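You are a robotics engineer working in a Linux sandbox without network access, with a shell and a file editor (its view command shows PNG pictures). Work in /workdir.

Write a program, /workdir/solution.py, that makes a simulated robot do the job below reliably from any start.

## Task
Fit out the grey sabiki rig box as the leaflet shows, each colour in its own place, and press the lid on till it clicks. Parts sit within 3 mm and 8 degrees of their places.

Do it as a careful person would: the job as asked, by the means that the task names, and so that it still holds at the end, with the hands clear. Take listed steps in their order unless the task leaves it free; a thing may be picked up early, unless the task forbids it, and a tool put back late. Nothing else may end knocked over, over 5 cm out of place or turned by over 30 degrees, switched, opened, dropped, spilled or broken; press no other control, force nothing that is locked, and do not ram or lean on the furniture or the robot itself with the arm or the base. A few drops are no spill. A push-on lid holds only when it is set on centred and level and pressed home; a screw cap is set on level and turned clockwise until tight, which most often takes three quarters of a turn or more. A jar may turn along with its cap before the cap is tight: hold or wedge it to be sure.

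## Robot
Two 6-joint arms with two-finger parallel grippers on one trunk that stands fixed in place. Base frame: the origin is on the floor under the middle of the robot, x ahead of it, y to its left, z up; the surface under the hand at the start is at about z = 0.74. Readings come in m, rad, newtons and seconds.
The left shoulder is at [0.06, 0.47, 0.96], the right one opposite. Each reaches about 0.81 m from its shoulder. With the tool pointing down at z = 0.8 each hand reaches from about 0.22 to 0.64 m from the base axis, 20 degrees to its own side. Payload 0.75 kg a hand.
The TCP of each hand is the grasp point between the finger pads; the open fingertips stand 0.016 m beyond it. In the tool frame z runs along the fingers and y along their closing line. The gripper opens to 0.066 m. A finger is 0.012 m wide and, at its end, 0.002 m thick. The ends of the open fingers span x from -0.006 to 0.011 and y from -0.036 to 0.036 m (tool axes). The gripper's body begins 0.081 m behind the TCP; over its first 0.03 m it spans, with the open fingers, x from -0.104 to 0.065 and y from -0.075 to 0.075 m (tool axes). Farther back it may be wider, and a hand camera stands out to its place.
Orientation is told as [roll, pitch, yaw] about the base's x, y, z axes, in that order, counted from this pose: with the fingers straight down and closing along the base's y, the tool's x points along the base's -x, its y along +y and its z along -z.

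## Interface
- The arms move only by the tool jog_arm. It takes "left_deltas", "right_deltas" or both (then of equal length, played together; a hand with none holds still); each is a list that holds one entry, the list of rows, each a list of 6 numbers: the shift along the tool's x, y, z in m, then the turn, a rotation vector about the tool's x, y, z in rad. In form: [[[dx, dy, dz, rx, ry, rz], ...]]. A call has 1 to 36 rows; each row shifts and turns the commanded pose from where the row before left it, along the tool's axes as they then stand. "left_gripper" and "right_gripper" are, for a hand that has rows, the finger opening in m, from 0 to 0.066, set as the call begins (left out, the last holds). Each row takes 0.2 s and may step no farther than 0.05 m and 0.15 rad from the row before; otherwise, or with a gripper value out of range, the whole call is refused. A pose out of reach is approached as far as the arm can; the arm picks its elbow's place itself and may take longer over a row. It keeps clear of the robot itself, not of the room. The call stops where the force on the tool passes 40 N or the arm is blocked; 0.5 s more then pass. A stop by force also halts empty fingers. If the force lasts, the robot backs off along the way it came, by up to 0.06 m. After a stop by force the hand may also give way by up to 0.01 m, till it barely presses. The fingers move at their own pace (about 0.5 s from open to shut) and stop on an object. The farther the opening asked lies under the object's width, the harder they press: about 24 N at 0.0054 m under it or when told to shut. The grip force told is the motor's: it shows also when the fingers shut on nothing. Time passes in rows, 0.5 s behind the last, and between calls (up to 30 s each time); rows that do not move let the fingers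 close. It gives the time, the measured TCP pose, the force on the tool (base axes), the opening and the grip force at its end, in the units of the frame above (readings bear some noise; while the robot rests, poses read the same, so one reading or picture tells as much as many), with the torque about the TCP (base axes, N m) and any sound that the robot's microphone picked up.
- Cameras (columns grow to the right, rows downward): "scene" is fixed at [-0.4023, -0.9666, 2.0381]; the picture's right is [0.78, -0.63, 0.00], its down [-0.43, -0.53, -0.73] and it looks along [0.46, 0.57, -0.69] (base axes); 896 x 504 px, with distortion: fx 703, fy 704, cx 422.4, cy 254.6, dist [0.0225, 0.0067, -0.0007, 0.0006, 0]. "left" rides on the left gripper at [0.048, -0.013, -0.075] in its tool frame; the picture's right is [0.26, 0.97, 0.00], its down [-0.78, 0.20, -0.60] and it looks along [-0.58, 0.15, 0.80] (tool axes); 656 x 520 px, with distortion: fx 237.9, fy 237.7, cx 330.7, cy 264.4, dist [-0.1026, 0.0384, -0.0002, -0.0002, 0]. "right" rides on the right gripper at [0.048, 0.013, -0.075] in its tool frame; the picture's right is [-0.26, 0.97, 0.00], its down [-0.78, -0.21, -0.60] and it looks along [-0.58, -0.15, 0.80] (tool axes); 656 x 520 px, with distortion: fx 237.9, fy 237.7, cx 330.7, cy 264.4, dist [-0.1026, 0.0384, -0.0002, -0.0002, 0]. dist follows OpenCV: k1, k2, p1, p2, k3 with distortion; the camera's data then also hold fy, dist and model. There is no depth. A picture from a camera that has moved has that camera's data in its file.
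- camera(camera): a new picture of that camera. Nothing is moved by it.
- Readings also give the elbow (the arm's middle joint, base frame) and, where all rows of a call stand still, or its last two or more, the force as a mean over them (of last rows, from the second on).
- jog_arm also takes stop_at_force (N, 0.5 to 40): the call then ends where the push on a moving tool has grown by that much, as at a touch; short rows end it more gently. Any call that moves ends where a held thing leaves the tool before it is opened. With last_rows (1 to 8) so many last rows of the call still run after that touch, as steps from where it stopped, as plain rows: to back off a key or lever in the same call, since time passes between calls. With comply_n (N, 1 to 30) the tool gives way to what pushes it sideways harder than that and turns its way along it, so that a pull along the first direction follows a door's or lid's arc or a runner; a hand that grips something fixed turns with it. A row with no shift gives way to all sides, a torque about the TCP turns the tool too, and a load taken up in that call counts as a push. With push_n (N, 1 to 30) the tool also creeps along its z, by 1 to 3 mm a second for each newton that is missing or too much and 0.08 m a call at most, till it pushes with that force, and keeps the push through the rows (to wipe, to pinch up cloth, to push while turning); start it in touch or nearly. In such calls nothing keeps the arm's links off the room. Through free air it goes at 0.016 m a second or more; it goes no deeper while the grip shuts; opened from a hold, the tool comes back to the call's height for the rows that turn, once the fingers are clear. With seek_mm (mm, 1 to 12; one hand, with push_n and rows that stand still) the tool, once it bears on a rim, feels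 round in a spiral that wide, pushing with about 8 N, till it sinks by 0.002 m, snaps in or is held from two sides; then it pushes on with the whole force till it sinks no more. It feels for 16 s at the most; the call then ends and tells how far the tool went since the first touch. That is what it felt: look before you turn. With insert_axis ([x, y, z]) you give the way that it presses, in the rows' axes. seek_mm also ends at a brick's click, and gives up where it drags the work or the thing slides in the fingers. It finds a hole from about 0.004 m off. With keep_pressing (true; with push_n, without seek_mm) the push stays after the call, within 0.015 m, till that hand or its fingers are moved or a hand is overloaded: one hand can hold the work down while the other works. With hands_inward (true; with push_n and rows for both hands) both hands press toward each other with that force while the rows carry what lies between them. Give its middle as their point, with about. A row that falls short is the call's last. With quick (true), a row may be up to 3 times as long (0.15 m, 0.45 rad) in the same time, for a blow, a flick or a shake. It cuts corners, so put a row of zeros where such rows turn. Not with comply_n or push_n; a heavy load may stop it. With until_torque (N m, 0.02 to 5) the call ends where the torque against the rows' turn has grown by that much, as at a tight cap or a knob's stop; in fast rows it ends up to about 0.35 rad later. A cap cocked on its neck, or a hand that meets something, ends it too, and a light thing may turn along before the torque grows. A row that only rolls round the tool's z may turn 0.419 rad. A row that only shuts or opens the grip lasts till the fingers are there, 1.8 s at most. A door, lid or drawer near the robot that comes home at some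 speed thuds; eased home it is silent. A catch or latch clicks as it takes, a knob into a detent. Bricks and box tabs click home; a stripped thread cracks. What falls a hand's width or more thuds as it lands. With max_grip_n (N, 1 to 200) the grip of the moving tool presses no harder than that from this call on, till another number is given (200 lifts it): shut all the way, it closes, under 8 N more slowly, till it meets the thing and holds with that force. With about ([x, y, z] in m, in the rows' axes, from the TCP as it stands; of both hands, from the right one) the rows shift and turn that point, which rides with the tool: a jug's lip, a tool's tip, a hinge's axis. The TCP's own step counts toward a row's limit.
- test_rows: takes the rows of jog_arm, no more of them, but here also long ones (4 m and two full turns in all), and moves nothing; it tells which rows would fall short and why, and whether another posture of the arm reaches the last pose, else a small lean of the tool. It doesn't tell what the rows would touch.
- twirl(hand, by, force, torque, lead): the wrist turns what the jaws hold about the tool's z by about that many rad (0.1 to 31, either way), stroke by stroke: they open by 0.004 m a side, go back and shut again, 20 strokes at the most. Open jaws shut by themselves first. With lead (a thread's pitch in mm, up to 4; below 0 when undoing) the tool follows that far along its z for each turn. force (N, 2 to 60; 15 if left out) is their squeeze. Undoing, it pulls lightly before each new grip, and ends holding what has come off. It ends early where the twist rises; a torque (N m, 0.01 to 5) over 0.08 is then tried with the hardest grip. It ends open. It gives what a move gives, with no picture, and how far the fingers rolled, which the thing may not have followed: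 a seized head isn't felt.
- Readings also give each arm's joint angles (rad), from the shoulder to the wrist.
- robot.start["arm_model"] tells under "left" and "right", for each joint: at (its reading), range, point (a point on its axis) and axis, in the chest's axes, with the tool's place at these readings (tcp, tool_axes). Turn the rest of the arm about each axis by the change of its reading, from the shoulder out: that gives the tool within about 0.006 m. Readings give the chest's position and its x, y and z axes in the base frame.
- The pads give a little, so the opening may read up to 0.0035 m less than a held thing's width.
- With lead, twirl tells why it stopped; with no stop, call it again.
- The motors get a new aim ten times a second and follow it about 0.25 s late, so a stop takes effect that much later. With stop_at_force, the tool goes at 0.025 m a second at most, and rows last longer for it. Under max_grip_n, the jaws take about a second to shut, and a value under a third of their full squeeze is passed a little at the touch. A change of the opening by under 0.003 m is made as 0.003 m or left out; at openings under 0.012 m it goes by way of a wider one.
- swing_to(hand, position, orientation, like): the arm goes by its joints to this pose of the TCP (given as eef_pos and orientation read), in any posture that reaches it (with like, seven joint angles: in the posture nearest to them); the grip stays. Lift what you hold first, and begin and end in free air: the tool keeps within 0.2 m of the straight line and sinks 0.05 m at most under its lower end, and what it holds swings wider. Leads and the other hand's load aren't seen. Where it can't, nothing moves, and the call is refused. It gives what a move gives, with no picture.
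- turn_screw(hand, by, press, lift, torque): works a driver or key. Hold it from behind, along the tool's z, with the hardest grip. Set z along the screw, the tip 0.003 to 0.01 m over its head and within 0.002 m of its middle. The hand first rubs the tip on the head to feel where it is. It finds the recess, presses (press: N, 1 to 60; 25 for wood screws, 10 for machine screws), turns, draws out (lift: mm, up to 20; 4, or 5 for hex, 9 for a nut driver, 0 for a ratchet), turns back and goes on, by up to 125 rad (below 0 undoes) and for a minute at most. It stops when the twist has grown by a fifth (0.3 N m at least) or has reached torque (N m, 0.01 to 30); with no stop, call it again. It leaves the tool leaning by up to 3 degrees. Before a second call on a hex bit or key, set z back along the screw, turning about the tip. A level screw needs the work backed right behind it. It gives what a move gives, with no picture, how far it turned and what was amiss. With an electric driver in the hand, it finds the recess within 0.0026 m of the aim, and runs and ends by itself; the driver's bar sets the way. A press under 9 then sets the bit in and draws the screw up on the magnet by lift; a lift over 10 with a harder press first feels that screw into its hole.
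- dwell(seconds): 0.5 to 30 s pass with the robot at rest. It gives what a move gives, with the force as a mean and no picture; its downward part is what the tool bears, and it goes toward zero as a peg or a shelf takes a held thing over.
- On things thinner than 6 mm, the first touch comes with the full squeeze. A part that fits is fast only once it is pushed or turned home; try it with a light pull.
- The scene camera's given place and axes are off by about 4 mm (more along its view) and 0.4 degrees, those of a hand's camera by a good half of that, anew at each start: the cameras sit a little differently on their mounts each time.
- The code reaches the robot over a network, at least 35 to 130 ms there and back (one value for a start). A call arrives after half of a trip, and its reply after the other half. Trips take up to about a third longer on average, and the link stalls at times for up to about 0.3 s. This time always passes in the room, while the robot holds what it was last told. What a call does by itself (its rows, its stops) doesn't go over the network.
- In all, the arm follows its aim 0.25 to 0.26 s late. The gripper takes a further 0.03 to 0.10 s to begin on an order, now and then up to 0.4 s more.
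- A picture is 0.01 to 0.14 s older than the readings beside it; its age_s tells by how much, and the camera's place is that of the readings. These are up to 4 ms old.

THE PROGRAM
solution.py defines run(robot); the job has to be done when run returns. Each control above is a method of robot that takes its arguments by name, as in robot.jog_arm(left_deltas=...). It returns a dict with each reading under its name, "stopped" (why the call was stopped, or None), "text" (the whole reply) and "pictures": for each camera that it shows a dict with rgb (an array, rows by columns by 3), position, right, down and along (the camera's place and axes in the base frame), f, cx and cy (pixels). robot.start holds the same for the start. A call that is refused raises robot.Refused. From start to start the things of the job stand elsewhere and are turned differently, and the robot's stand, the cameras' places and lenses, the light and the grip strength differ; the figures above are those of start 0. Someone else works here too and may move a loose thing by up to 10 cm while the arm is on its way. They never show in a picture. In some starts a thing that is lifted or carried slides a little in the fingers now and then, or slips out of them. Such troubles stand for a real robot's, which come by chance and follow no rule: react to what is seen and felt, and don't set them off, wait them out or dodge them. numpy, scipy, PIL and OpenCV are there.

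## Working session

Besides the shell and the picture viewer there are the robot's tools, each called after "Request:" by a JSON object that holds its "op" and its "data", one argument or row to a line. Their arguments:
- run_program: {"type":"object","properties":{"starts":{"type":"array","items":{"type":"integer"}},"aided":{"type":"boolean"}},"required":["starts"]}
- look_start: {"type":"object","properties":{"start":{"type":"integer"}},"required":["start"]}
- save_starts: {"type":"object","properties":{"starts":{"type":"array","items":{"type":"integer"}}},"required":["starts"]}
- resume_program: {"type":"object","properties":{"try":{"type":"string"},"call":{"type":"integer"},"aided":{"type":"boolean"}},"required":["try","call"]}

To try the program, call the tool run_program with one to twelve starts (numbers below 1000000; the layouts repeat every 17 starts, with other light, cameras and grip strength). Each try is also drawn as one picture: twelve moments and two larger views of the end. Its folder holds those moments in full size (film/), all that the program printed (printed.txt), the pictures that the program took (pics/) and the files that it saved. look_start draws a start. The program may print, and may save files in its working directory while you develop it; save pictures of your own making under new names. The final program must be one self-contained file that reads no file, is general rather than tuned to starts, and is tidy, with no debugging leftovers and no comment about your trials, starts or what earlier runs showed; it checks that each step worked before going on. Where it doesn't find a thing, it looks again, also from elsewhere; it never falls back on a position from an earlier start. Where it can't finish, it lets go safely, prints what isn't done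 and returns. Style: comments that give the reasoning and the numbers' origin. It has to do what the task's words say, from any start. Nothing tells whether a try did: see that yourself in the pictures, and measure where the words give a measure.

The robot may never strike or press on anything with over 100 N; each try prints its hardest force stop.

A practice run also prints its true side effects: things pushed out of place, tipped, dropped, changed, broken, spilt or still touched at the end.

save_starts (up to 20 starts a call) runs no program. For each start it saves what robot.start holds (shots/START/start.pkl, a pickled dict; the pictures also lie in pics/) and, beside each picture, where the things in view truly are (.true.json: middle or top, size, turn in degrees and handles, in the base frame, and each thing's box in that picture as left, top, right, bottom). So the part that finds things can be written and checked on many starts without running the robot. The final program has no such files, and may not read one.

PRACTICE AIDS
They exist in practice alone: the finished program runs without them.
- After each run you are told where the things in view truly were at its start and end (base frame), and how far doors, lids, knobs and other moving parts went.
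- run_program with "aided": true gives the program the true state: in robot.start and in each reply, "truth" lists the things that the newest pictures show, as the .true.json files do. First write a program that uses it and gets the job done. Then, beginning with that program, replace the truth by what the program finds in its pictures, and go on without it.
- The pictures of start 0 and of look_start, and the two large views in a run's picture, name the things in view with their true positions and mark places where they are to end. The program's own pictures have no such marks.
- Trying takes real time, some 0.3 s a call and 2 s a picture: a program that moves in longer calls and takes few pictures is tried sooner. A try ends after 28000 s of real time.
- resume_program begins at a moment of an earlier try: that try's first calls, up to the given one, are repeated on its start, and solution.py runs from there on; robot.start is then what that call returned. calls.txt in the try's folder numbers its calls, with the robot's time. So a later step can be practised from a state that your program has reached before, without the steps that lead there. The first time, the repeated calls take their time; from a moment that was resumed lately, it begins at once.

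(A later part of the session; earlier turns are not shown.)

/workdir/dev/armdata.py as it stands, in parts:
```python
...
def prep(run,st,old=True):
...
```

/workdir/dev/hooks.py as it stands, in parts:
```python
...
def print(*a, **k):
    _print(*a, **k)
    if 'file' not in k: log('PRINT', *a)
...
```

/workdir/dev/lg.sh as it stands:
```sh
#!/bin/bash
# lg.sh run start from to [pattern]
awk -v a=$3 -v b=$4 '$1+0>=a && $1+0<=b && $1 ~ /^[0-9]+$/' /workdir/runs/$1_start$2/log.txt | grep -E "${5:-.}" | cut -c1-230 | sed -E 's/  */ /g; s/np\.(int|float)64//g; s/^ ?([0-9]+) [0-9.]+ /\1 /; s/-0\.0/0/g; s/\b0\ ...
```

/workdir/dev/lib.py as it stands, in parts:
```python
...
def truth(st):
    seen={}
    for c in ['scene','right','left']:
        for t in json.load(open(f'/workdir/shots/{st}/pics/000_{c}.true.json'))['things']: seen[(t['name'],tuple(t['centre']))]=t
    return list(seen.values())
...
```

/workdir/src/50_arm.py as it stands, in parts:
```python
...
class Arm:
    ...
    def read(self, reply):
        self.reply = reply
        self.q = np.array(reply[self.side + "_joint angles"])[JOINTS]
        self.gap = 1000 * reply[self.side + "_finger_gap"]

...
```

```bash
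cd /workdir && dev/lg.sh 011 13 123 134 "see|travel|look|fingers"; dev/lg.sh 011 13 157 160;  dev/lg.sh 011 13 212 222 "see|travel|fingers"; dev/lg.sh 011 13 231 243 "see|travel|look|fingers"; echo; dev/lg.sh 011 5 25 545 "FIT|PRINT|pick|SLIP|False|SOUND|STOP"
```

```text
124 fingers l 24.0 -> 23.6 N 0 {}
126 look l score 0.55 news (-0.4 0.2 0.1 | 0 0 0) off (-0.3 -0.2 2.4 | 0 -0.1 -0.3)
126 see 10 mm sinker True 0.45/55 0.55/59 moved (-2.1 3.7 8.7 | -3.2 -8.5 -0.4) at [-36.2 96.6 42. ]
127 travel l [-37. 93. 102.] z [0.1 0.07 -0.99] q [0.84 0.72 1.15 -0.19 1.26 -0.14]
128 look l score 0.62 news (0.1 0.1 -0.1 | 0 -0.1 0) off (-1.1 -0.2 -0.8 | 0 0.4 -0.1)
128 see 10 mm sinker True 0.49/53 0.51/54 moved (-0.8 -0.8 0.1 | 0.2 -0.3 0.2) at [-37. 95.8 42.1]
130 look l score 0.64 news (-0.7 -0.2 -0.2 | 0 0 0) off (0.7 0 0.9 | -0.1 0.1 0)
130 see 10 mm sinker True 0.51/61 0.52/59 moved (1.9 -1.4 0 | -0.3 0.1 -0.3) at [-35.1 94.4 42.1]
132 fingers l 0 -> 8.1 N 33.2 {'max_grip_n': 200}
133 look l score 0.58 news (-0.2 -0.6 0.2 | -0.1 -0.1 0) off (1.4 0.8 0 | 0.2 -0.2 0.3)
133 see 10 mm sinker True 0.51/31 moved (1.3 -0.2 0.1 | 0.2 1.4 -0.1) at [-33.8 94.2 42.2]
134 PRINT 10 mm sinker: it slipped out of the fingers
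157 look r score 0.71 news (-0.7 0.2 0.5 | 0 -0.1 -0.1) off (-1.4 0.8 4.4 | 0.3 -0.2 0.4)
157 see long divider True 0.87/436 0.85/428 moved (-1.1 0.1 0.6 | 0.9 3.9 0.1) at [-12.1 0.1 20.6]
157 == FIT long divider True (-1.1 0.1 0.6 | 0.9 3.9 0.1)
157 pick short divider ('left', (91), (3.0)) cost 0.62
158 land r at [-181.9 -332.7 243.6] off (1.3 -1.4 2.2 | 0.2 -0.5 0.1) lag [-3 2 -1 3 3 -3] sag [1 8 7 -1 0 2] F [0.1, -1.0, 1.3] gap 16.8
158 travel r [-183. -331. 241.] z [0.06 0.06 -1. ] q [0.52 -0.25 2.04 0. 1.35 0.52]
159 SOUND heard: thud
160 land l at [-148.3 -21.5 77.2] off (-0.6 -1.5 0.2 | 0.1 -0.2 -0.1) lag [-3 5 -2 6 5 -4] sag [-4 0 12 6 -5 -2] F [-0.9, 0, 1.4] gap 17.3
160 travel l [-148. -20. 77.] z [0.38 0. -0.92] q [1.21 0.75 1.22 -0.5 1.05 -1.71]
212 see short divider True 0.90/67 0.91/53 moved (0.5 -0.1 -0.4 | -0.8 -0.1 -0.4) at [-31. -71.1 20.6]
213 travel r [-113. -275. 92.] z [0. 0. -1.] q [0.58 0.29 1.92 02 1. -0.5 ]
214 see snap carton True 0.77/114 0.79/114 moved (0 0.2 0.6 | -0.1 0 0.4) at [-115. -277.8 24.6]
216 see snap carton True 0.83/122 0.83/122 moved (-0.1 -0.1 0.4 | 0.3 -0.2 -0.2) at [-115.1 -277.9 25. ]
218 fingers r 0 -> 28.2 N 7.6 {'max_grip_n': 8}
219 see snap carton True 0.79/101 moved (0.1 0.5 -0.6 | -0.7 0.4 -0.1) at [-114.9 -277.4 24.4]
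221 travel r [-31. -87. 97.] z [0. 0.01 -1. ] q [0.78 0.87 0.9 01 1.45 -0.84]
231 fingers r 42.4 -> 42.1 N 0.2 {}
233 look r score 0.63 news (-0.1 -0.6 0.5 | 0 0 0) off (0.2 -0.4 4.3 | 0.3 -0.3 0.1)
233 see snap carton True 0.54/99 0.67/103 moved (-1.0 -5.0 7.0 | -5.4 0.7 -0.5) at [-32.5 -95.5 35. ]
234 travel r [-32. -91. 104.] z [01 0.04 -1. ] q [0.76 0.84 0.92 0.02 1.45 -0.84]
235 look r score 0.64 news (0.3 0.1 0.6 | 0.1 -0.1 0.1) off (-0.5 0 -0.4 | 0.3 0.2 -0.1)
235 see snap carton True 0.66/100 0.69/100 moved (0.1 0.6 0.8 | 1.0 0 0) at [-32.5 -95. 35.8]
237 look r score 0.65 news (0.6 -0.6 -0.1 | 0 -0.1 -0.1) off (0.4 0.7 0 | 0.1 -0.1 -0.2)
237 see snap carton True 0.60/105 0.61/105 moved (-0.3 -1.1 -0.5 | -0.4 0 0.4) at [-32.7 -96. 35.3]
239 fingers r 0 -> 28.1 N 8.0 {'max_grip_n': 8}
240 look r score 0.64 news (0.2 -0.5 -0.4 | 0 0 0) off (-0.3 -1.8 -3.7 | -0.4 0 0.2)
240 see snap carton True 0.50/84 moved (-0.1 -0.8 -0.7 | -2.1 0.1 0.5) at [-32.8 -96.8 34.6]
242 travel r [-31. -89. 95.] z [0. 0.16 -0.99] q [0.73 0.79 1.06 0.11 1.28 -0.93]
243 look r score 0.62 news (0.4 0.2 0.3 | 0.1 0 -0.1) off (0.5 -0.3 -0.8 | 0 0.3 0.3)

25 pick sinker rack ('left', (0), (29.8)) cost 0.03
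35 STOPPED stopped in row 13 (left hand): the held thing left the tool; the commanded pose is now the measured one
35 PRINT sinker rack: it slipped out of the fingers
35 pick sinker rack ('left', (0), (29.8)) cost 0.13
57 == FIT sinker rack True (-0.3 -0.1 0.7 | 0.6 0.6 0.4)
57 pick 16 mm sinker ('left', (670), (16.0)) cost 0.05
76 == FIT 16 mm sinker True (-0.2 -0.7 0.1 | 0 0.8 0)
76 pick 14 mm sinker ('left', (384), (14.0)) cost 0.01
100 pick 14 mm sinker ('left', (0), (14.0)) cost 0.05
114 load True 0.54/64 0.58/65 0.59/64 0.43/58 0.57/65 0.60/63 0.59/64 SLIPPED from seat (-0.6 0.1 -0.3 | 0.7 -2.2 0) at [-31.8 47.2 57.8]
120 passes (0 0 19.0 | 0 0 0) False part off (0.1 -2.5 23.1 | -0.4 -0.4 0.1)
134 == FIT 14 mm sinker True (0.5 0.2 0 | 0.1 -0.4 0.1)
134 pick 12 mm sinker ('left', (384), (12.0)) cost 0.02
138 pick 12 mm sinker ('left', (384), (12.0)) cost -0.49
163 == FIT 12 mm sinker True (1.4 0 0.8 | -0.3 -0.5 0)
163 pick 10 mm sinker ('left', (384), (10.0)) cost 0.01
180 pick 10 mm sinker ('left', (384), (10.0)) cost 0.01
184 pick 10 mm sinker None cost inf
184 PRINT 10 mm sinker: the fingers have no room around it
184 pick 10 mm sinker None cost inf
184 PRINT 10 mm sinker: the fingers have no room around it
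184 pick 10 mm sinker None cost inf
184 PRINT 10 mm sinker: the fingers have no room around it
184 pick 10 mm sinker None cost inf
184 PRINT 10 mm sinker: the fingers have no room around it
184 pick 10 mm sinker None cost inf
184 PRINT 10 mm sinker: the fingers have no room around it
184 == FIT 10 mm sinker False (2.8 -0.4 -0.8 | 2.6 0.1 -0.3)
184 pick long divider ('right', (390), (3.0)) cost 0.33
209 passes (0 1.0 2.0 | 0 0 0) False part off (2.0 4.5 9.5 | 0.7 -0.3 0.1)
224 passes (0 1.0 2.0 | 0 0 0) False part off (2.3 4.3 9.9 | 0.8 -0.5 0.1)
233 passes (0.9 1.0 2.0 | 0 0 0) False part off (2.4 3.5 8.9 | 0.8 0 -0.1)
240 passes (-0.9 2.2 13.0 | 0 0 0) False part off (-0.2 3.5 16.9 | 0 -0.3 0.3)
249 passes (0 3.1 13.0 | 0 0 0) False part off (2.4 5.1 17.5 | 0.4 -0.4 0)
256 passes (0 1.3 13.0 | 0 0 0) False part off (0.8 4.4 16.7 | 0.6 -0.5 0.2)
269 passes (1.2 3.4 13.0 | 0 0 0) False part off (2.5 4.4 15.9 | 0.2 -0.2 -0.2)
283 == FIT long divider True (-0.2 0 -0.5 | -0.4 -0.4 -0.2)
283 pick short divider ('left', (91), (3.0)) cost 0.62
292 see short divider False 0.66/18 moved (0 0 0 | 0 0 0) at [-140.1 -21.9 16.6]
303 == FIT short divider True (-0.3 -1.1 0 | -4.6 -0.1 -0.2)
303 pick short divider ('right', (0), (3.0)) cost 0.04
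312 see short divider False 0.75/19 moved (0 0 0 | 0 0 0) at [-139.6 -65. 16.9]
330 passes (-2.5 0 7.2 | 0 0 0) False part off (-0.7 1.8 11.2 | 0.7 -0.6 -0.2)
340 passes (-2.5 0 7.2 | 0 0 0) False part off (-0.1 1.3 10.1 | 0.3 -0.3 0)
353 == FIT short divider True (0.5 -1.1 -0.1 | 2.1 -0.8 -0.1)
353 pick snap carton ('right', (1), (28.4)) cost 0.02
374 == FIT snap carton True (-0.3 -0.2 1.4 | -0.2 0.8 0.1)
374 pick pink bead tube ('right', (862), (22.2)) cost 0.03
378 pick pink bead tube ('right', (862), (22.2)) cost -0.46
399 passes (0 0 -0.5 | 0 0 0) False part off (0 1.7 3.4 | 0.3 -0.1 0.1)
405 passes (0 0 -0.5 | 0 0 0) False part off (1.8 2.0 3.3 | 0.4 -0.4 0)
412 passes (0.9 0 6.0 | 0 0 0) False part off (3.2 3.3 12.7 | 0.7 -0.7 0)
424 passes (-0.9 0 -0.5 | 0 0 0) False part off (1.5 2.7 4.2 | 0.8 -0.4 -0.3)
435 passes (0 0.9 6.0 | 0 0 0) False part off (4.6 5.9 14.2 | 1.1 -1.1 0)
446 passes (0 -0.9 6.0 | 0 0 0) False part off (3.3 1.5 12.7 | 0.7 -0.3 -0.1)
449 load True 0.44/101 0.66/93 0.44/98 0.51/73 0.66/92 0.65/98 0.65/99 SLIPPED from seat (-2.2 0.1 -1.2 | 0.7 -7.5 0) at [-31. -47.4 41.1]
449 lined up False part off (0.5 1.6 13.6 | 3.7 -5.5 -0.3)
456 passes (0 0 -0.5 | 0 0 0) False part off (1.0 2.0 3.8 | 0.3 -0.4 -0.1)
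462 passes (0 0 -0.5 | 0 0 0) False part off (0.5 2.1 2.6 | 0.4 -0.3 0.1)
468 passes (0.9 0 -0.5 | 0 0 0) False part off (1.3 1.8 2.7 | 0.7 -0.2 -0.1)
474 passes (-0.9 0 -0.5 | 0 0 0) False part off (1.0 1.9 5.7 | 0.5 -0.6 0)
477 load True 0.59/97 0.60/96 0.64/94 0.54/71 0.60/95 0.64/99 0.66/99 SLIPPED from seat (1.1 0.4 1.7 | -0.4 2.3 0) at [-32. -48.8 37.2]
484 passes (0 0.9 -0.5 | 0 0 0) False part off (1.1 2.7 3.5 | 0.5 -0.4 0.1)
491 passes (0 -0.9 6.0 | 0 0 0) False part off (-1.0 6.6 11.1 | 0.9 -0.8 0.4)
494 load True 0.38/96 0.70/87 0.70/89 0.33/78 0.70/87 0.71/88 0.73/90 SLIPPED from seat (-1.8 1.2 -2.5 | -2.1 -7.2 0.1) at [-29.6 -50.6 43.5]
496 lined up False part off (-0.6 -0.1 14.0 | -0.3 -0.8 0.1)
505 passes (0 0 -0.5 | 0 0 0) False part off (2.3 -0.7 4.0 | -0.1 -0.2 -0.4)
508 load True 0.66/86 0.66/87 0.68/85 0.43/63 0.67/86 0.73/85 0.73/85 SLIPPED from seat (-1.0 -1.2 0.7 | 1.7 -1.5 0.2) at [-30.6 -49.9 39.9]
512 passes (0 0 6.0 | 0 0 0) False part off (1.7 3.5 13.8 | 0.8 -0.5 -0.1)
523 passes (0.9 0 6.0 | 0 0 0) False part off (3.2 3.2 14.4 | 0.9 -0.9 0.1)
530 load True 0.66/85 0.75/79 0.72/78 0.67/85 0.73/79 0.74/79 0.74/79 SLIPPED from seat (-1.0 0 -1.3 | 0.1 -3.2 0) at [-31.4 -50.4 40.1]
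535 passes (-0.9 0 -0.5 | 0 0 0) False part off (1.3 -0.4 3.0 | 0.1 -0.3 -0.3)
542 passes (0 0.9 6.0 | 0 0 0) False part off (2.5 4.2 13.5 | 0.9 -0.7 0)
545 lined up False part off (-0.3 0.6 13.1 | 1.3 0.2 0)
545 PRINT pink bead tube: it does not go in
```

```bash
cd /workdir && python3 dev/show.py 011 13 121,126,128,130,233,235 2 200,60,450,330; cp tmp/a.png tmp/b.png; python3 dev/show.py 011 13 121,126,128,130,233,235 2 200,60,450,330 plain
```

```text
(no output)
```

View /workdir/tmp/a.png

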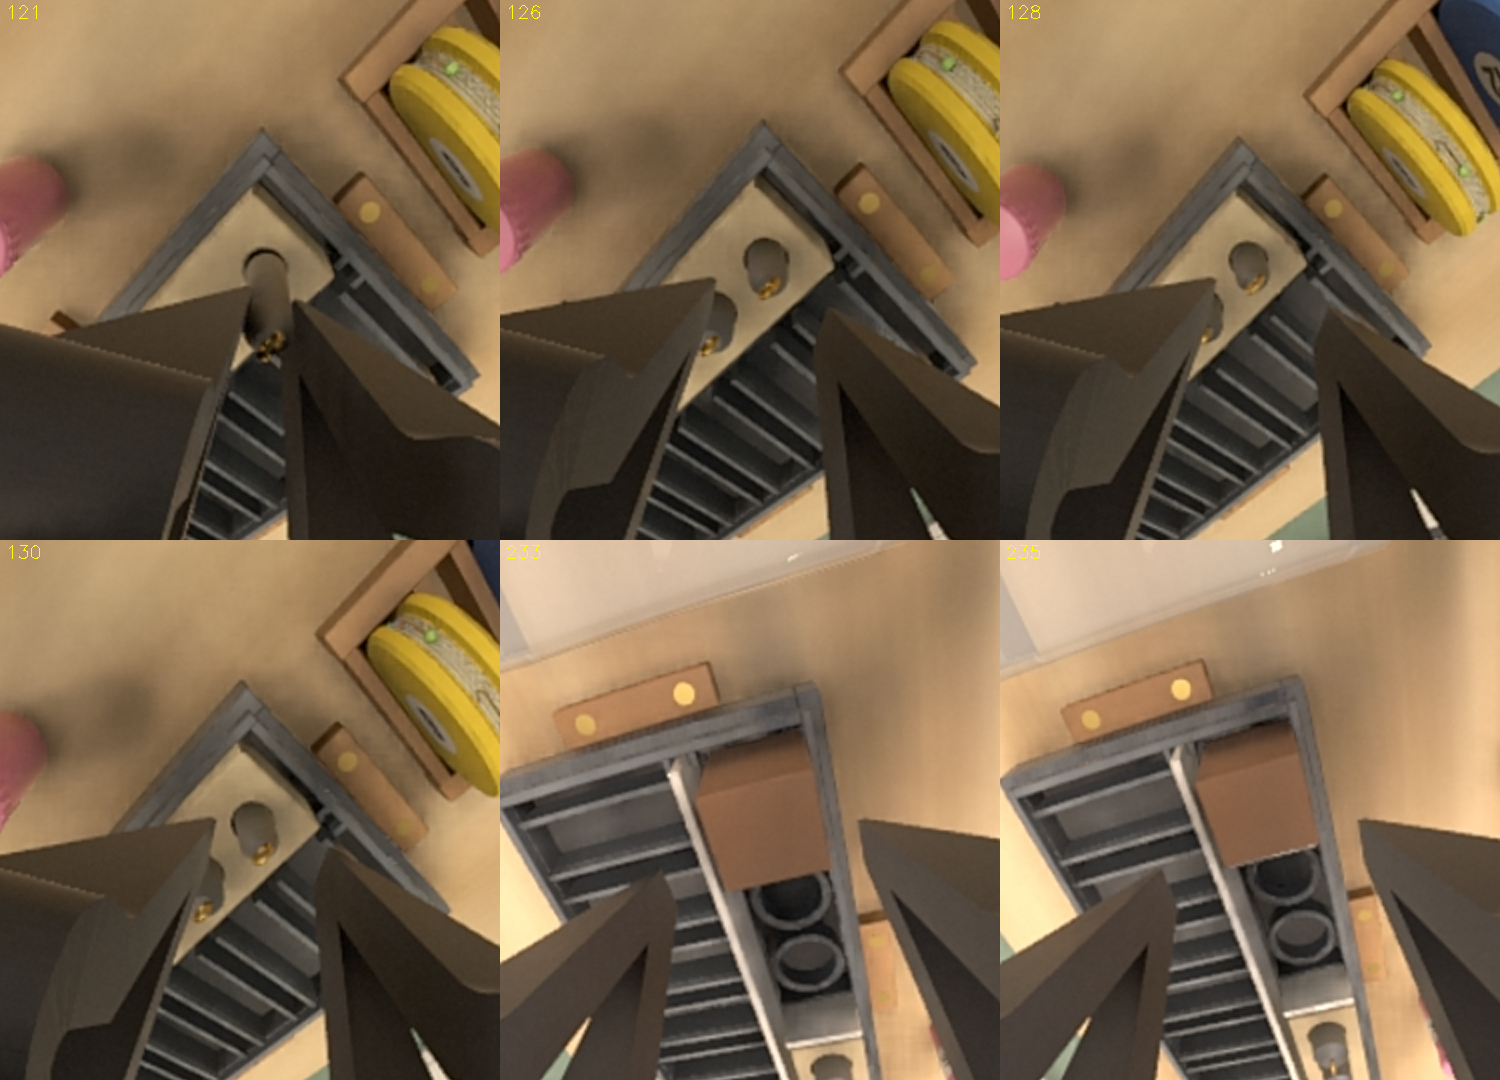

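View /workdir/tmp/b.png

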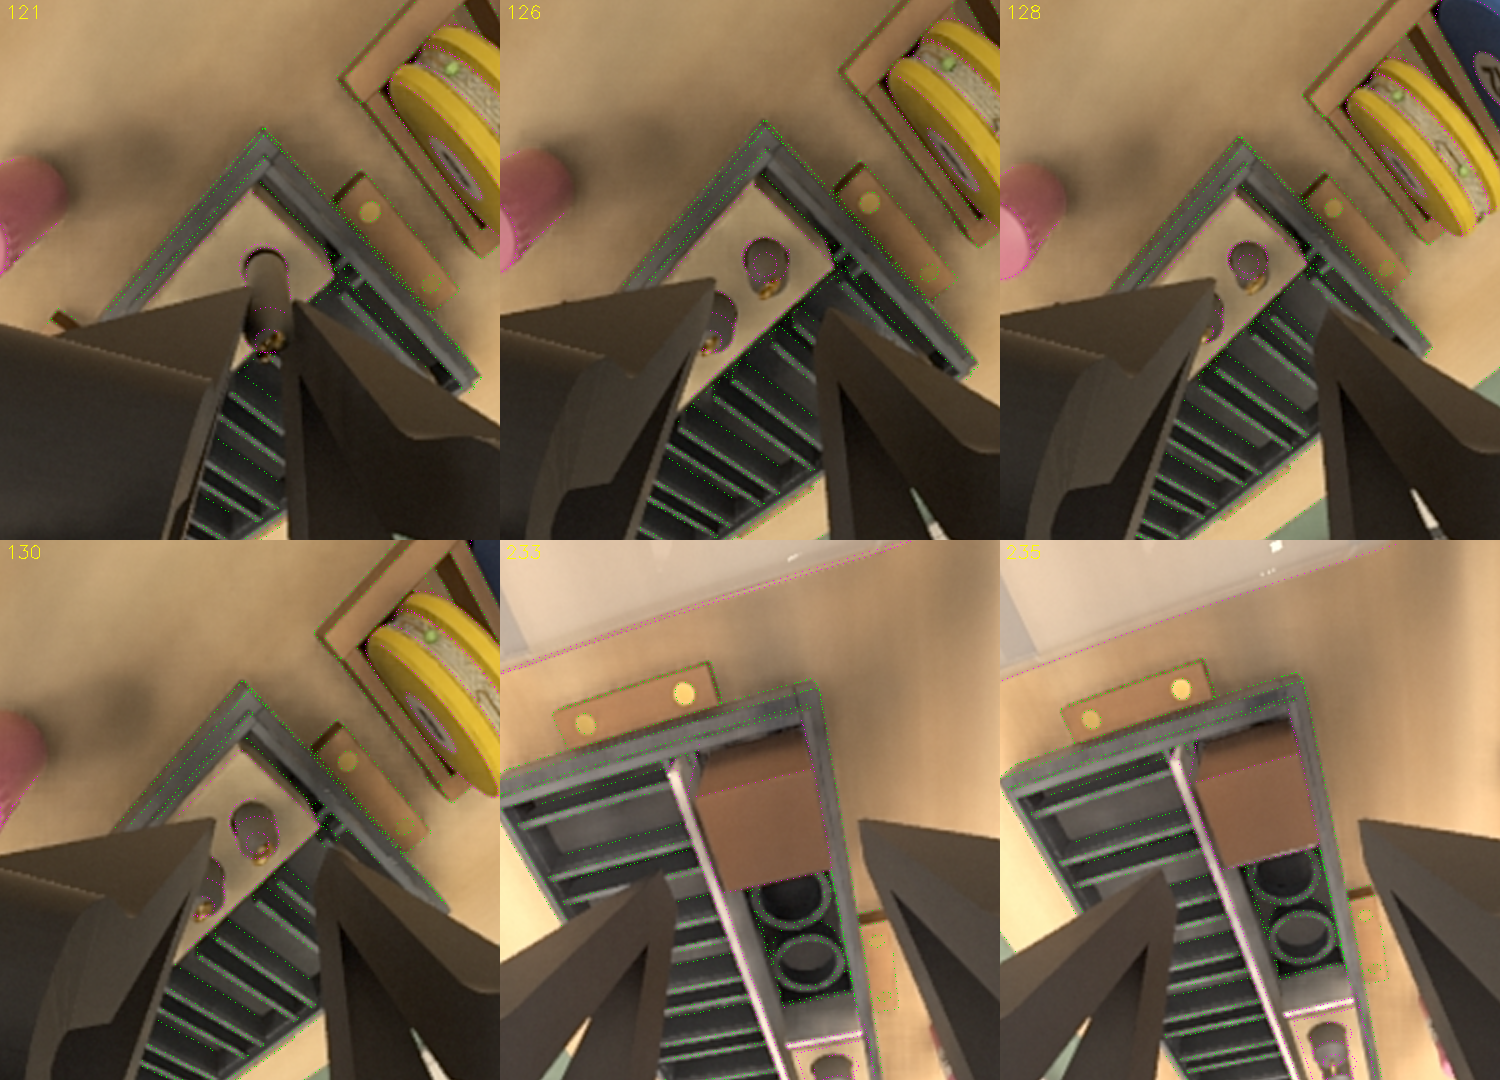

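```bash
cd /workdir && python3 - <<'E'
exec(open('dev/lib.py').read())
for t in truth(5): print({k:v for k,v in t.items() if k not in('box',)})
E
dev/lg.sh 011 5 374 406 ; python3 dev/show.py 011 5 382,385,388,394,402,409 2 200,60,450,330
```

```text
{'name': 'sinker rack', 'centre': [0.34, 0.085, 0.773], 'size': [0.092, 0.03, 0.03], 'yaw': -90.0, 'tilt': 0, 'foot_top_z': [0.758, 0.788]}
{'name': 'thinnest pencil sinker', 'centre': [0.325, 0.24, 0.783], 'size': [0.01, 0.01, 0.043], 'yaw': -90.0, 'tilt': 0, 'foot_top_z': [0.761, 0.804]}
{'name': 'thin pencil sinker', 'centre': [0.325, 0.32, 0.783], 'size': [0.012, 0.012, 0.043], 'yaw': -90.0, 'tilt': 0, 'foot_top_z': [0.761, 0.804]}
{'name': 'thick pencil sinker', 'centre': [0.325, 0.2, 0.783], 'size': [0.014, 0.014, 0.043], 'yaw': -90.0, 'tilt': 0, 'foot_top_z': [0.761, 0.804]}
{'name': 'thickest pencil sinker', 'centre': [0.325, 0.28, 0.783], 'size': [0.016, 0.016, 0.043], 'yaw': -90.0, 'tilt': 0, 'foot_top_z': [0.761, 0.804]}
{'name': 'long divider', 'centre': [0.56, -0.24, 0.774], 'size': [0.215, 0.003, 0.032], 'yaw': -90.0, 'tilt': 0, 'foot_top_z': [0.758, 0.79]}
{'name': 'short divider', 'centre': [0.34, -0.01, 0.775], 'size': [0.003, 0.03, 0.034], 'yaw': -90.0, 'tilt': 0, 'foot_top_z': [0.758, 0.792]}
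{'name': 'short divider', 'centre': [0.34, -0.055, 0.775], 'size': [0.003, 0.03, 0.034], 'yaw': -90.0, 'tilt': 0, 'foot_top_z': [0.758, 0.792]}
{'name': 'green bead tube', 'centre': [0.58, -0.009, 0.781], 'size': [0.022, 0.022, 0.047], 'yaw': -176.0, 'tilt': 0, 'foot_top_z': [0.758, 0.805]}
{'name': 'pink bead tube', 'centre': [0.392, -0.046, 0.781], 'size': [0.022, 0.022, 0.047], 'yaw': -4.0, 'tilt': 0, 'foot_top_z': [0.758, 0.805]}
{'name': 'snap carton', 'centre': [0.353, -0.179, 0.782], 'size': [0.027, 0.029, 0.048], 'yaw': -116.0, 'tilt': 0, 'foot_top_z': [0.758, 0.806]}
{'name': 'red rig winder', 'centre': [0.465, 0.229, 0.784], 'size': [0.053, 0.053, 0.015], 'yaw': 0.0, 'tilt': 90, 'foot_top_z': [0.758, 0.811]}
{'name': 'orange rig winder', 'centre': [0.465, 0.331, 0.784], 'size': [0.053, 0.053, 0.015], 'yaw': 0.0, 'tilt': 90, 'foot_top_z': [0.758, 0.811]}
{'name': 'yellow rig winder', 'centre': [0.465, 0.161, 0.784], 'size': [0.053, 0.053, 0.015], 'yaw': 0.0, 'tilt': 90, 'foot_top_z': [0.758, 0.811]}
{'name': 'green rig winder', 'centre': [0.465, 0.297, 0.784], 'size': [0.053, 0.053, 0.015], 'yaw': 0.0, 'tilt': 90, 'foot_top_z': [0.758, 0.811]}
{'name': 'teal rig winder', 'centre': [0.465, 0.365, 0.784], 'size': [0.053, 0.053, 0.015], 'yaw': 0.0, 'tilt': 90, 'foot_top_z': [0.758, 0.811]}
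374 look r score 0.62 news (0.5 0.3 0.7 | 0 -0.1 0) off (1.5 0.8 2.8 | 0.1 -0.2 0)
374 see snap carton True 0.64/130 0.63/103 moved (-0.3 -0.2 1.4 | -0.2 0.8 0.1) at [-31.8 -90.7 29.4]
374 == FIT snap carton True (-0.3 -0.2 1.4 | -0.2 0.8 0.1)
374 pick pink bead tube ('right', (862), (22.2)) cost 0.03
375 land r at [-86.4 -55.1 91.6] off (0.3 -1.0 0.4 | -0.1 0.2 -0.4) lag [2 1 0 -11 12 10] sag [6 2 6 -9 5 8] F [-0.9, 0, 1.6] gap 36.4
375 travel r [-87. -54. 91.] z [0.07 0.11 -0.99] q [0.89 0.68 1.27 0.04 1.07 07]
376 look r score 0.57 news (-0.4 0 -0.9 | -0.1 0.1 0) off (-0.1 -1.0 -0.5 | -0.1 0.3 -0.4)
376 see pink bead tube True 0.61/116 0.59/124 moved (0.7 -0.3 -0.1 | -0.4 -0.1 0.1) at [-87.3 -56.3 22.9]
377 land r at [-84.6 -54.3 68.1] off (1.5 -0.1 -0.1 | -0.1 -0.2 0) lag [2 4 -4 -9 12 16] sag [5 2 6 -8 8 11] F [-0.1, -0.4, 0.9] gap 36.4
378 look r score 0.57 news (0.1 0.1 0 | 0 0.1 0) off (1.6 0 0 | -0.1 -0.2 -0.1)
378 see pink bead tube True 0.49/136 0.57/131 moved (-1.8 -0.9 3.3 | 1.6 -1.3 -4.4) at [-89. -57.2 26.3]
378 pick pink bead tube ('right', (862), (22.2)) cost -0.46
379 land r at [-89. -56.5 93.4] off (-0.7 -0.5 -1.3 | -0.2 0 0.3) lag [3 4 0 -10 11 6] sag [4 4 3 -10 9 12] F [0.4, 0.7, 1.1] gap 36.4
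379 travel r [-88. -56. 95.] z [0.11 0.12 -0.99] q [0.9 0.64 1.32 0.01 1.02 0.02]
380 look r score 0.59 news (0 0.3 -0.2 | 0 0 0) off (-0.7 -0.2 -1.5 | -0.2 0 0.3)
380 see pink bead tube True 0.58/122 0.60/123 moved (0.5 0.1 -0.2 | -0.2 0.3 -0.1) at [-88.5 -57.1 26. ]
381 land r at [-87. -55.2 72.7] off (0.6 0.6 1.2 | 0.1 -0.1 -0.2) lag [7 3 -4 -16 11 12] sag [5 5 4 -12 8 11] F [1.0, 0.6, 1.9] gap 36.4
382 look r score 0.58 news (-0.4 0.2 -0.7 | -0.1 0.1 0) off (0.2 0.8 0.5 | 0.1 0 -0.2)
382 see pink bead tube True 0.56/132 0.57/132 moved (-0.5 -0.1 0.2 | 0 -0.5 0.1) at [-89. -57.2 26.2]
383 move r at [-86.6 -55.9 56.8] off (1.8 -0.1 1.1 | 0.1 0 0) lag [0 6 -10 -6 15 6] sag [5 5 3 -12 8 13] F [1.0, 0.1, 2.6] gap 36.4
384 fingers r 0 -> 20.7 N 13.1 {'max_grip_n': 15}
385 look r score 0.54 news (0.4 -0.5 -0.5 | -0.1 0.1 -0.1) off (2.0 0.5 0.2 | 0.2 -0.2 0)
385 see pink bead tube True 0.49/104 moved (0.9 -0.1 0.1 | 0.2 -0.1 0.3) at [-88.1 -57.3 26.3]
386 move r at [-86. -54.6 75.3] off (0.3 0.7 1.4 | 0.1 -0.1 0) lag [6 39 7 -12 5 13] sag [5 5 3 -12 8 13] F [-0.3, 0.1, -1.9] gap 20.7
386 berth (array([-31.5, -49. , 27.5]), np.True_)
387 land r at [-28.7 -45.9 86.1] off (0.3 0.5 1.1 | 0.4 -0.1 0.1) lag [7 0 2 -12 4 6] sag [5 5 3 -12 8 13] F [0.2, 0.9, 1.2] gap 20.7
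387 travel r [-29. -46. 85.] z [0.09 0.09 -0.99] q [0.83 0.85 0.96 0.02 1.19 0.06]
388 look r score 0.59 news (-0.3 0.2 -0.3 | 0 0 0.1) off (0 0.7 0.8 | 0.4 -0.1 0.2)
388 load True 0.68/104 0.69/104 0.68/105 0.50/109 0.68/103 0.69/103 0.69/104 from seat (0.1 0.5 -0.2 | -0.4 0.3 0.1) at [-31.9 -47.7 56.4]
389 land r at [-27.7 -47.1 70.7] off (1.1 -0.4 0.9 | -0.1 -0.1 0.3) lag [2 3 -5 -9 10 2] sag [5 2 6 -10 3 10] F [0.3, -0.2, 5.9] gap 20.7
390 look r score 0.58 news (0.4 -0.4 0.1 | 0 0 0) off (1.5 -0.8 0.9 | -0.1 -0.1 0.3)
390 load True 0.68/104 0.69/104 0.69/106 0.54/84 0.69/104 0.60/109 0.60/109 from seat (0.1 0.5 -0.1 | -0.4 0.4 0.1) at [-29.9 -49.9 41.4]
391 land r at [-29.1 -47.1 67.2] off (-0.3 -0.4 -2.7 | -0.2 0.5 -0.3) lag [0 11 -12 -10 18 7] sag [4 2 4 -11 5 7] F [-1.4, -1.5, 0.5] gap 20.7
392 look r score 0.58 news (0.1 -0.1 0.3 | 0 0 0.1) off (-0.2 -0.5 -2.4 | -0.2 0.5 -0.3)
392 load True 0.66/103 0.65/104 0.67/106 0.54/81 0.65/104 0.67/106 0.64/99 from seat (0 0.5 0 | -0.4 0.2 0.1) at [-31.8 -49.5 38. ]
393 land r at [-27.9 -47.7 70.9] off (0.9 -1.0 0.9 | 0.2 -0.4 0.1) lag [-1 0 4 -8 2 9] sag [3 7 -1 -9 10 8] F [0.6, 0.3, 0.9] gap 20.7
394 look r score 0.59 news (-0.1 0.5 0.4 | 0.1 0 0) off (0.9 -0.5 1.3 | 0.2 -0.5 0.2)
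394 load True 0.68/104 0.68/104 0.69/104 0.54/84 0.68/104 0.61/109 0.69/104 from seat (0 0.5 -0.1 | -0.4 0.5 0.1) at [-30.5 -49.5 41.8]
395 land r at [-31.1 -45.4 70.4] off (-2.2 1.4 0.4 | 0.1 0.1 -0.2) lag [4 0 4 -12 5 11] sag [2 3 6 -10 3 7] F [-3.1, -3.1, 4.4] gap 20.7
396 look r score 0.62 news (-0.3 0.2 0.3 | 0 0 0.1) off (-2.6 1.6 0.7 | 0.2 0.1 -0.2)
396 load True 0.67/104 0.67/104 0.67/101 0.54/85 0.67/103 0.67/101 0.62/97 from seat (0 0.5 -0.2 | -0.2 0.2 0) at [-34.1 -47.4 41.3]
396 lined up True part off (-2.6 1.6 13.8 | 0.2 -0.3 -0.2)
397 move r at [-30.2 -46.9 60.5] off (-1.6 -0.1 -2.3 | -0.2 0.3 0.4) lag [5 3 5 -10 5 7] sag [2 0 9 -9 2 11] F [-1.0, -0.5, 1.2] gap 20.7
397 passes (0 0 6.0 | 0 0 0) True part off (-1.7 -0.2 3.7 | -0.2 0.3 0.4)
398 move r at [-29.1 -46.2 60.1] off (-0.4 0.5 3.8 | -0.2 -0.2 -0.1) lag [7 -5 -1 -11 13 15] sag [2 0 9 -9 2 11] F [-4.2, -5.0, 6.8] gap 20.7
399 move r at [-28.8 -45.2 60.2] off (-0.1 1.5 6.4 | 0.3 -0.1 0.1) lag [5 -8 -2 -10 13 12] sag [2 0 9 -9 2 11] F [-2.2, -2.8, 9.8] gap 20.7
399 passes (0 0 -0.5 | 0 0 0) False part off (0 1.7 3.4 | 0.3 -0.1 0.1)
400 move r at [-29.1 -46.8 70.1] off (-0.5 -0.1 0.3 | -0.3 0.1 0.4) lag [5 42 9 -7 8 3] sag [2 0 9 -9 2 11] F [0.4, 1.5, -1.7] gap 20.7
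401 land r at [-28.9 -46.5 68.8] off (-0.2 0.2 -1.1 | -0.1 0 0.1) lag [5 3 1 -14 6 7] sag [2 0 9 -9 2 11] F [0.8, 0.7, 0.9] gap 20.7
402 look r score 0.57 news (0.2 0.2 0 | 0.1 0 0) off (0 0.5 -1.0 | 0 0 0.2)
402 load True 0.66/105 0.68/104 0.67/107 0.56/83 0.66/107 0.63/110 0.63/111 from seat (0.7 0.4 -0.6 | 0.1 1.4 -0.1) at [-31.9 -49.1 39.8]
402 lined up True part off (-0.4 -0.1 12.3 | -1.1 0.7 0.2)
403 move r at [-29.3 -47.5 60.7] off (-0.7 -0.8 -1.8 | -0.4 0.4 -0.4) lag [5 7 -3 -13 14 13] sag [3 2 8 -9 2 10] F [-0.3, -0.8, 1.9] gap 20.7
403 passes (0 0 6.0 | 0 0 0) True part off (-0.9 -1.0 4.2 | -0.4 0.4 -0.4)
404 move r at [-28. -46.1 60.2] off (0.6 0.6 4.1 | 0 0 0) lag [3 -1 -8 -9 16 12] sag [3 2 8 -9 2 10] F [-2.4, -0.6, 10.9] gap 20.7
405 move r at [-27. -44.9 59.9] off (1.6 1.8 6.3 | 0.4 -0.4 0) lag [3 -4 -7 -9 11 10] sag [3 2 8 -9 2 10] F [-1.1, -0.5, 12.1] gap 20.7
405 passes (0 0 -0.5 | 0 0 0) False part off (1.8 2.0 3.3 | 0.4 -0.4 0)
406 move r at [-28.8 -46.9 72.1] off (-0.2 -0.2 2.5 | -0.3 -0.2 0.2) lag [4 37 12 -15 5 11] sag [3 2 8 -9 2 10] F [0.6, 1.0, -2.2] gap 20.7Traceback (most recent call last):
  File "/workdir/dev/show.py", line 27, in <module>
    v=make(V[n]);P=[p for p in v.parts if p.pose is not None]
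           ~^^^
KeyError: 409
```

```bash
cd /workdir && cat > tmp/t.py <<'E'
exec(open('dev/armdata.py').read())
np.set_printoptions(precision=1)
D=prep('011',5,False)
for r in D:
    if r['n'] in (389,391,393,395,397,401):
        print(r['n'],'q0',((r['q0']-r['qr'])*1e3).round(),'c0',((r['c0']-r['qr'])*1e3).round(), 'dur %.1f'%(r['t']-r['t0']),'rows',len(r['c']))
        print(((r['c']-r['qr'])*1e3).round().astype(int).T)
r=D[-1];print(r['reply']['text'])
E
python3 tmp/t.py
```

```text
389 q0 [ -2. -18. -18.  17.  35.  -5.] c0 [ -9. -18. -20.  28.  31. -10.] dur 3.1 rows 6
[[ -2  -2  -2  -2  -2  -2]
 [-15 -15 -11  -7  -3  -3]
 [ -6  -6  -2   2   5   5]
 [  9   9   9   9   9   9]
 [ 13  13   5  -3 -10 -10]
 [ -2  -2  -2  -2  -2  -2]]
391 q0 [-1. -8.  5. -7. -5. -9.] c0 [ -2. -11.   9.   2. -15. -11.] dur 3.0 rows 6
[[  0   0   0   0   0   0]
 [-63 -63 -63 -16 -11 -11]
 [-12 -12   5   8  12  12]
 [ 10  10  10  10  10  10]
 [ 12  12  -2 -10 -18 -18]
 [ -8  -8  -7  -7  -7  -7]]
393 q0 [ -0.  14. -18.   7.  17.   5.] c0 [-0.  4. -6. 17. -1. -1.] dur 3.1 rows 7
[[  0   1   1   1   1   1   1]
 [-42 -51 -51 -51  -4   0   0]
 [-25 -29 -29 -12  -8  -4  -4]
 [ 10   8   8   8   8   8   8]
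 [ 19  28  28  13   6  -2  -2]
 [ -8  -9  -9  -9  -9  -9  -9]]
395 q0 [ -5.  -1.  -0.  -5.  -2. -11.] c0 [ -4.  -1.  -4.   3.  -4. -20.] dur 2.9 rows 6
[[ -4  -4  -4  -4  -4  -4]
 [-51 -51 -51  -4   0   0]
 [-27 -27 -11  -7  -3  -3]
 [ 12  12  12  12  12  12]
 [ 25  25  10   3  -5  -5]
 [-12 -12 -12 -12 -11 -11]]
397 q0 [  5. -21.   6.  -6.   3.  18.] c0 [  1. -20.   1.   6.  -1.   7.] dur 4.3 rows 13
[[ -5  -5  -5  -5  -5  -5  -5  -5  -5  -5  -5  -5  -5]
 [-20 -20 -20 -16 -12 -12 -11  -9  -8  -6  -5  -3  -3]
 [-36 -36 -19 -15 -12 -12 -11 -10  -8  -7  -6  -5  -5]
 [ 10  10  10  10  10  10  10  10  10  10  10  10  10]
 [ 41  41  26  18  10  10   8   5   2   0  -3  -5  -5]
 [ -7  -7  -7  -7  -7  -7  -7  -7  -7  -7  -7  -7  -7]]
401 q0 [ 0.  0. -5.  0.  9. -4.] c0 [ -5. -42. -14.   7.   1.  -7.] dur 1.8 rows 6
[[ -5  -5  -5  -5  -5  -5]
 [-54 -54 -54  -7  -3  -3]
 [-25 -25  -8  -4  -1  -1]
 [ 14  14  14  14  14  14]
 [ 25  25  10   2  -6  -6]
 [ -7  -7  -7  -7  -7  -7]]
t: 1010.1
left_eef_pos: [0.2949, 0.3277, 0.9986]
left_orientation: [-0.008, 0.0, 0.005]
left_force: [-0.1, 1.3, 0.2]
left_moment: [-0.03, 0.01, 0.02]
left_finger_gap: 0.008
left_finger_force: 0.0
left_joint angles: [0.539, -0.257, 0.0, 2.053, 0.009, 1.342, 0.539]
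left_elbow: [0.044, 0.48, 1.2649]
right_eef_pos: [0.443, -0.0344, 0.8231]
right_orientation: [-0.009, 0.152, 2.335]
right_force: [0.2, 0.2, 1.0]
right_moment: [-0.04, 0.08, -0.03]
right_finger_gap: 0.0207
right_finger_force: 12.7
right_joint angles: [0.902, 1.009, 0.0, 0.728, -0.155, 1.419, -1.412]
right_elbow: [0.237, -0.246, 1.0698]
right joints allow a turn about the tool's z of: [4.363, -1.571]
chest position: [0.0001, -0.0, 0.9599]
chest axes: [[1.0, 0.0, 0.0], [0.0, 1.0, 0.0], [0.0, 0.0, 1.0]]
```

```bash
cd /workdir && cat > tmp/t.py <<'E'
exec(open('dev/armdata.py').read())
np.set_printoptions(precision=1)
for st in (13,5):
  D=prep('011',st,False)
  for h in('left','right'):
    d=[r for r in D if r['side']==h]
    print(st,h)
    # holds
    prev=None;out=[]
    for r in d:
        if prev is not None and r['opening'] is not None and len(r['aims'])==2 and np.abs(r['aims'][0]-r['a0']).max()<1e-9 and r['opening']>0: out.append((r['qr']-prev['qr'])*1e3)
        prev=r
    print(' holds',len(out),np.std(out,0))
    for i in range(0,len(d),25):
        L=np.array([r['lag'] for r in d[i:i+25]]);print('  ',d[i]['n'],'j0,3,5 mean',L[:,[0,3,5]].mean(0),'sd',L[:,[0,3,5]].std(0),' j2,j4 mean',L[:,[2,4]].mean(0),'sd',L[:,[2,4]].std(0))
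E
python3 tmp/t.py
```

```text
13 left
 holds 7 [2.5 1.6 0.3 2.5 1.4 3.3]
   7 j0,3,5 mean [-0.9 -0.6  0.6] sd [2.3 3.8 5.2]  j2,j4 mean [1.8 2.7] sd [3.5 2.3]
   57 j0,3,5 mean [-1.2  1.8 -1.4] sd [1.8 2.4 3. ]  j2,j4 mean [3.5 2.5] sd [4.3 3.2]
   98 j0,3,5 mean [-1.4  3.3 -1.6] sd [1.8 2.8 3.4]  j2,j4 mean [4.6 0.3] sd [5.8 4.2]
   160 j0,3,5 mean [-2.4  4.3 -3.3] sd [3.1 2.9 3.4]  j2,j4 mean [ 5.4 -2.3] sd [4.5 5.2]
13 right
 holds 5 [1.  1.5 1.  2.3 2.6 0.8]
   3 j0,3,5 mean [-0.6  0.1 -2.8] sd [2.4 4.3 4.3]  j2,j4 mean [5.7 1.6] sd [7.2 4. ]
   185 j0,3,5 mean [-1.7  4.  -5.8] sd [2.1 3.  3.5]  j2,j4 mean [ 6.3 -0.3] sd [5.8 4.6]
   223 j0,3,5 mean [ 0.7  2.3 -2.7] sd [2.5 2.6 3.8]  j2,j4 mean [ 6.3 -0. ] sd [6.7 4.8]
   257 j0,3,5 mean [-2.4  2.9 -4.3] sd [2.3 2.2 1.7]  j2,j4 mean [6.4 0.1] sd [4.5 4.4]
5 left
 holds 8 [1.7 0.8 1.7 0.7 1.4 1.4]
   7 j0,3,5 mean [ 0.2 -0.9 -0.1] sd [3.5 2.  3.3]  j2,j4 mean [3.4 3.9] sd [9.2 9.9]
   56 j0,3,5 mean [-0.1 -0.1  1.8] sd [2.7 2.6 3. ]  j2,j4 mean [3.7 1.2] sd [6.1 3.9]
   97 j0,3,5 mean [-0.5 -2.   3.6] sd [2.6 1.7 4.1]  j2,j4 mean [3.2 1.7] sd [7.6 4.8]
   137 j0,3,5 mean [ 1.5 -4.1  9.2] sd [3.1 2.1 4.2]  j2,j4 mean [ 6.  -0.8] sd [6.9 4.1]
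   177 j0,3,5 mean [ 1.6 -5.7  9.5] sd [4.3 2.4 4.3]  j2,j4 mean [-0.2  4.6] sd [7.3 7.2]
5 right
 holds 4 [0.9 0.9 3.  3.  4.3 3. ]
   3 j0,3,5 mean [ 1.7 -3.   1.6] sd [2.2 5.4 4. ]  j2,j4 mean [3.3 3.4] sd [4.8 3.7]
   211 j0,3,5 mean [ 1.9 -8.6  4.1] sd [2.7 4.6 3.7]  j2,j4 mean [5.2 3.1] sd [8.3 5.5]
   242 j0,3,5 mean [  3.  -10.1   7.2] sd [2.6 3.8 5. ]  j2,j4 mean [7.8 1. ] sd [8.8 5.4]
   275 j0,3,5 mean [ 3.5 -7.7  6.6] sd [3.4 3.9 3.6]  j2,j4 mean [0.9 6.4] sd [10.   7.3]
   330 j0,3,5 mean [ 4.7 -7.7  7.6] sd [3.  3.2 4.8]  j2,j4 mean [2.4 7.4] sd [8.1 6.2]
   362 j0,3,5 mean [  4.5 -10.    9.6] sd [2.9 2.3 3.6]  j2,j4 mean [-1.8  9.4] sd [5.1 4.1]
   400 j0,3,5 mean [  5.3 -12.9  11.9] sd [1.9 2.6 3.3]  j2,j4 mean [-0.   7.7] sd [7.5 4.8]
   436 j0,3,5 mean [  7.5 -13.1  12.9] sd [2.  2.  2.2]  j2,j4 mean [-1.3  7. ] sd [7.2 5.2]
   470 j0,3,5 mean [  6.1 -14.8  12.5] sd [4.1 2.9 3.1]  j2,j4 mean [0.3 5.7] sd [8.3 9.2]
   506 j0,3,5 mean [  5.  -15.3  12.8] sd [3.  3.5 3. ]  j2,j4 mean [-9.1 14. ] sd [8.9 7. ]
   543 j0,3,5 mean [  3.  -13.9  15.6] sd [2.  1.1 2.9]  j2,j4 mean [-11.6  15.2] sd [3.2 2.3]
```

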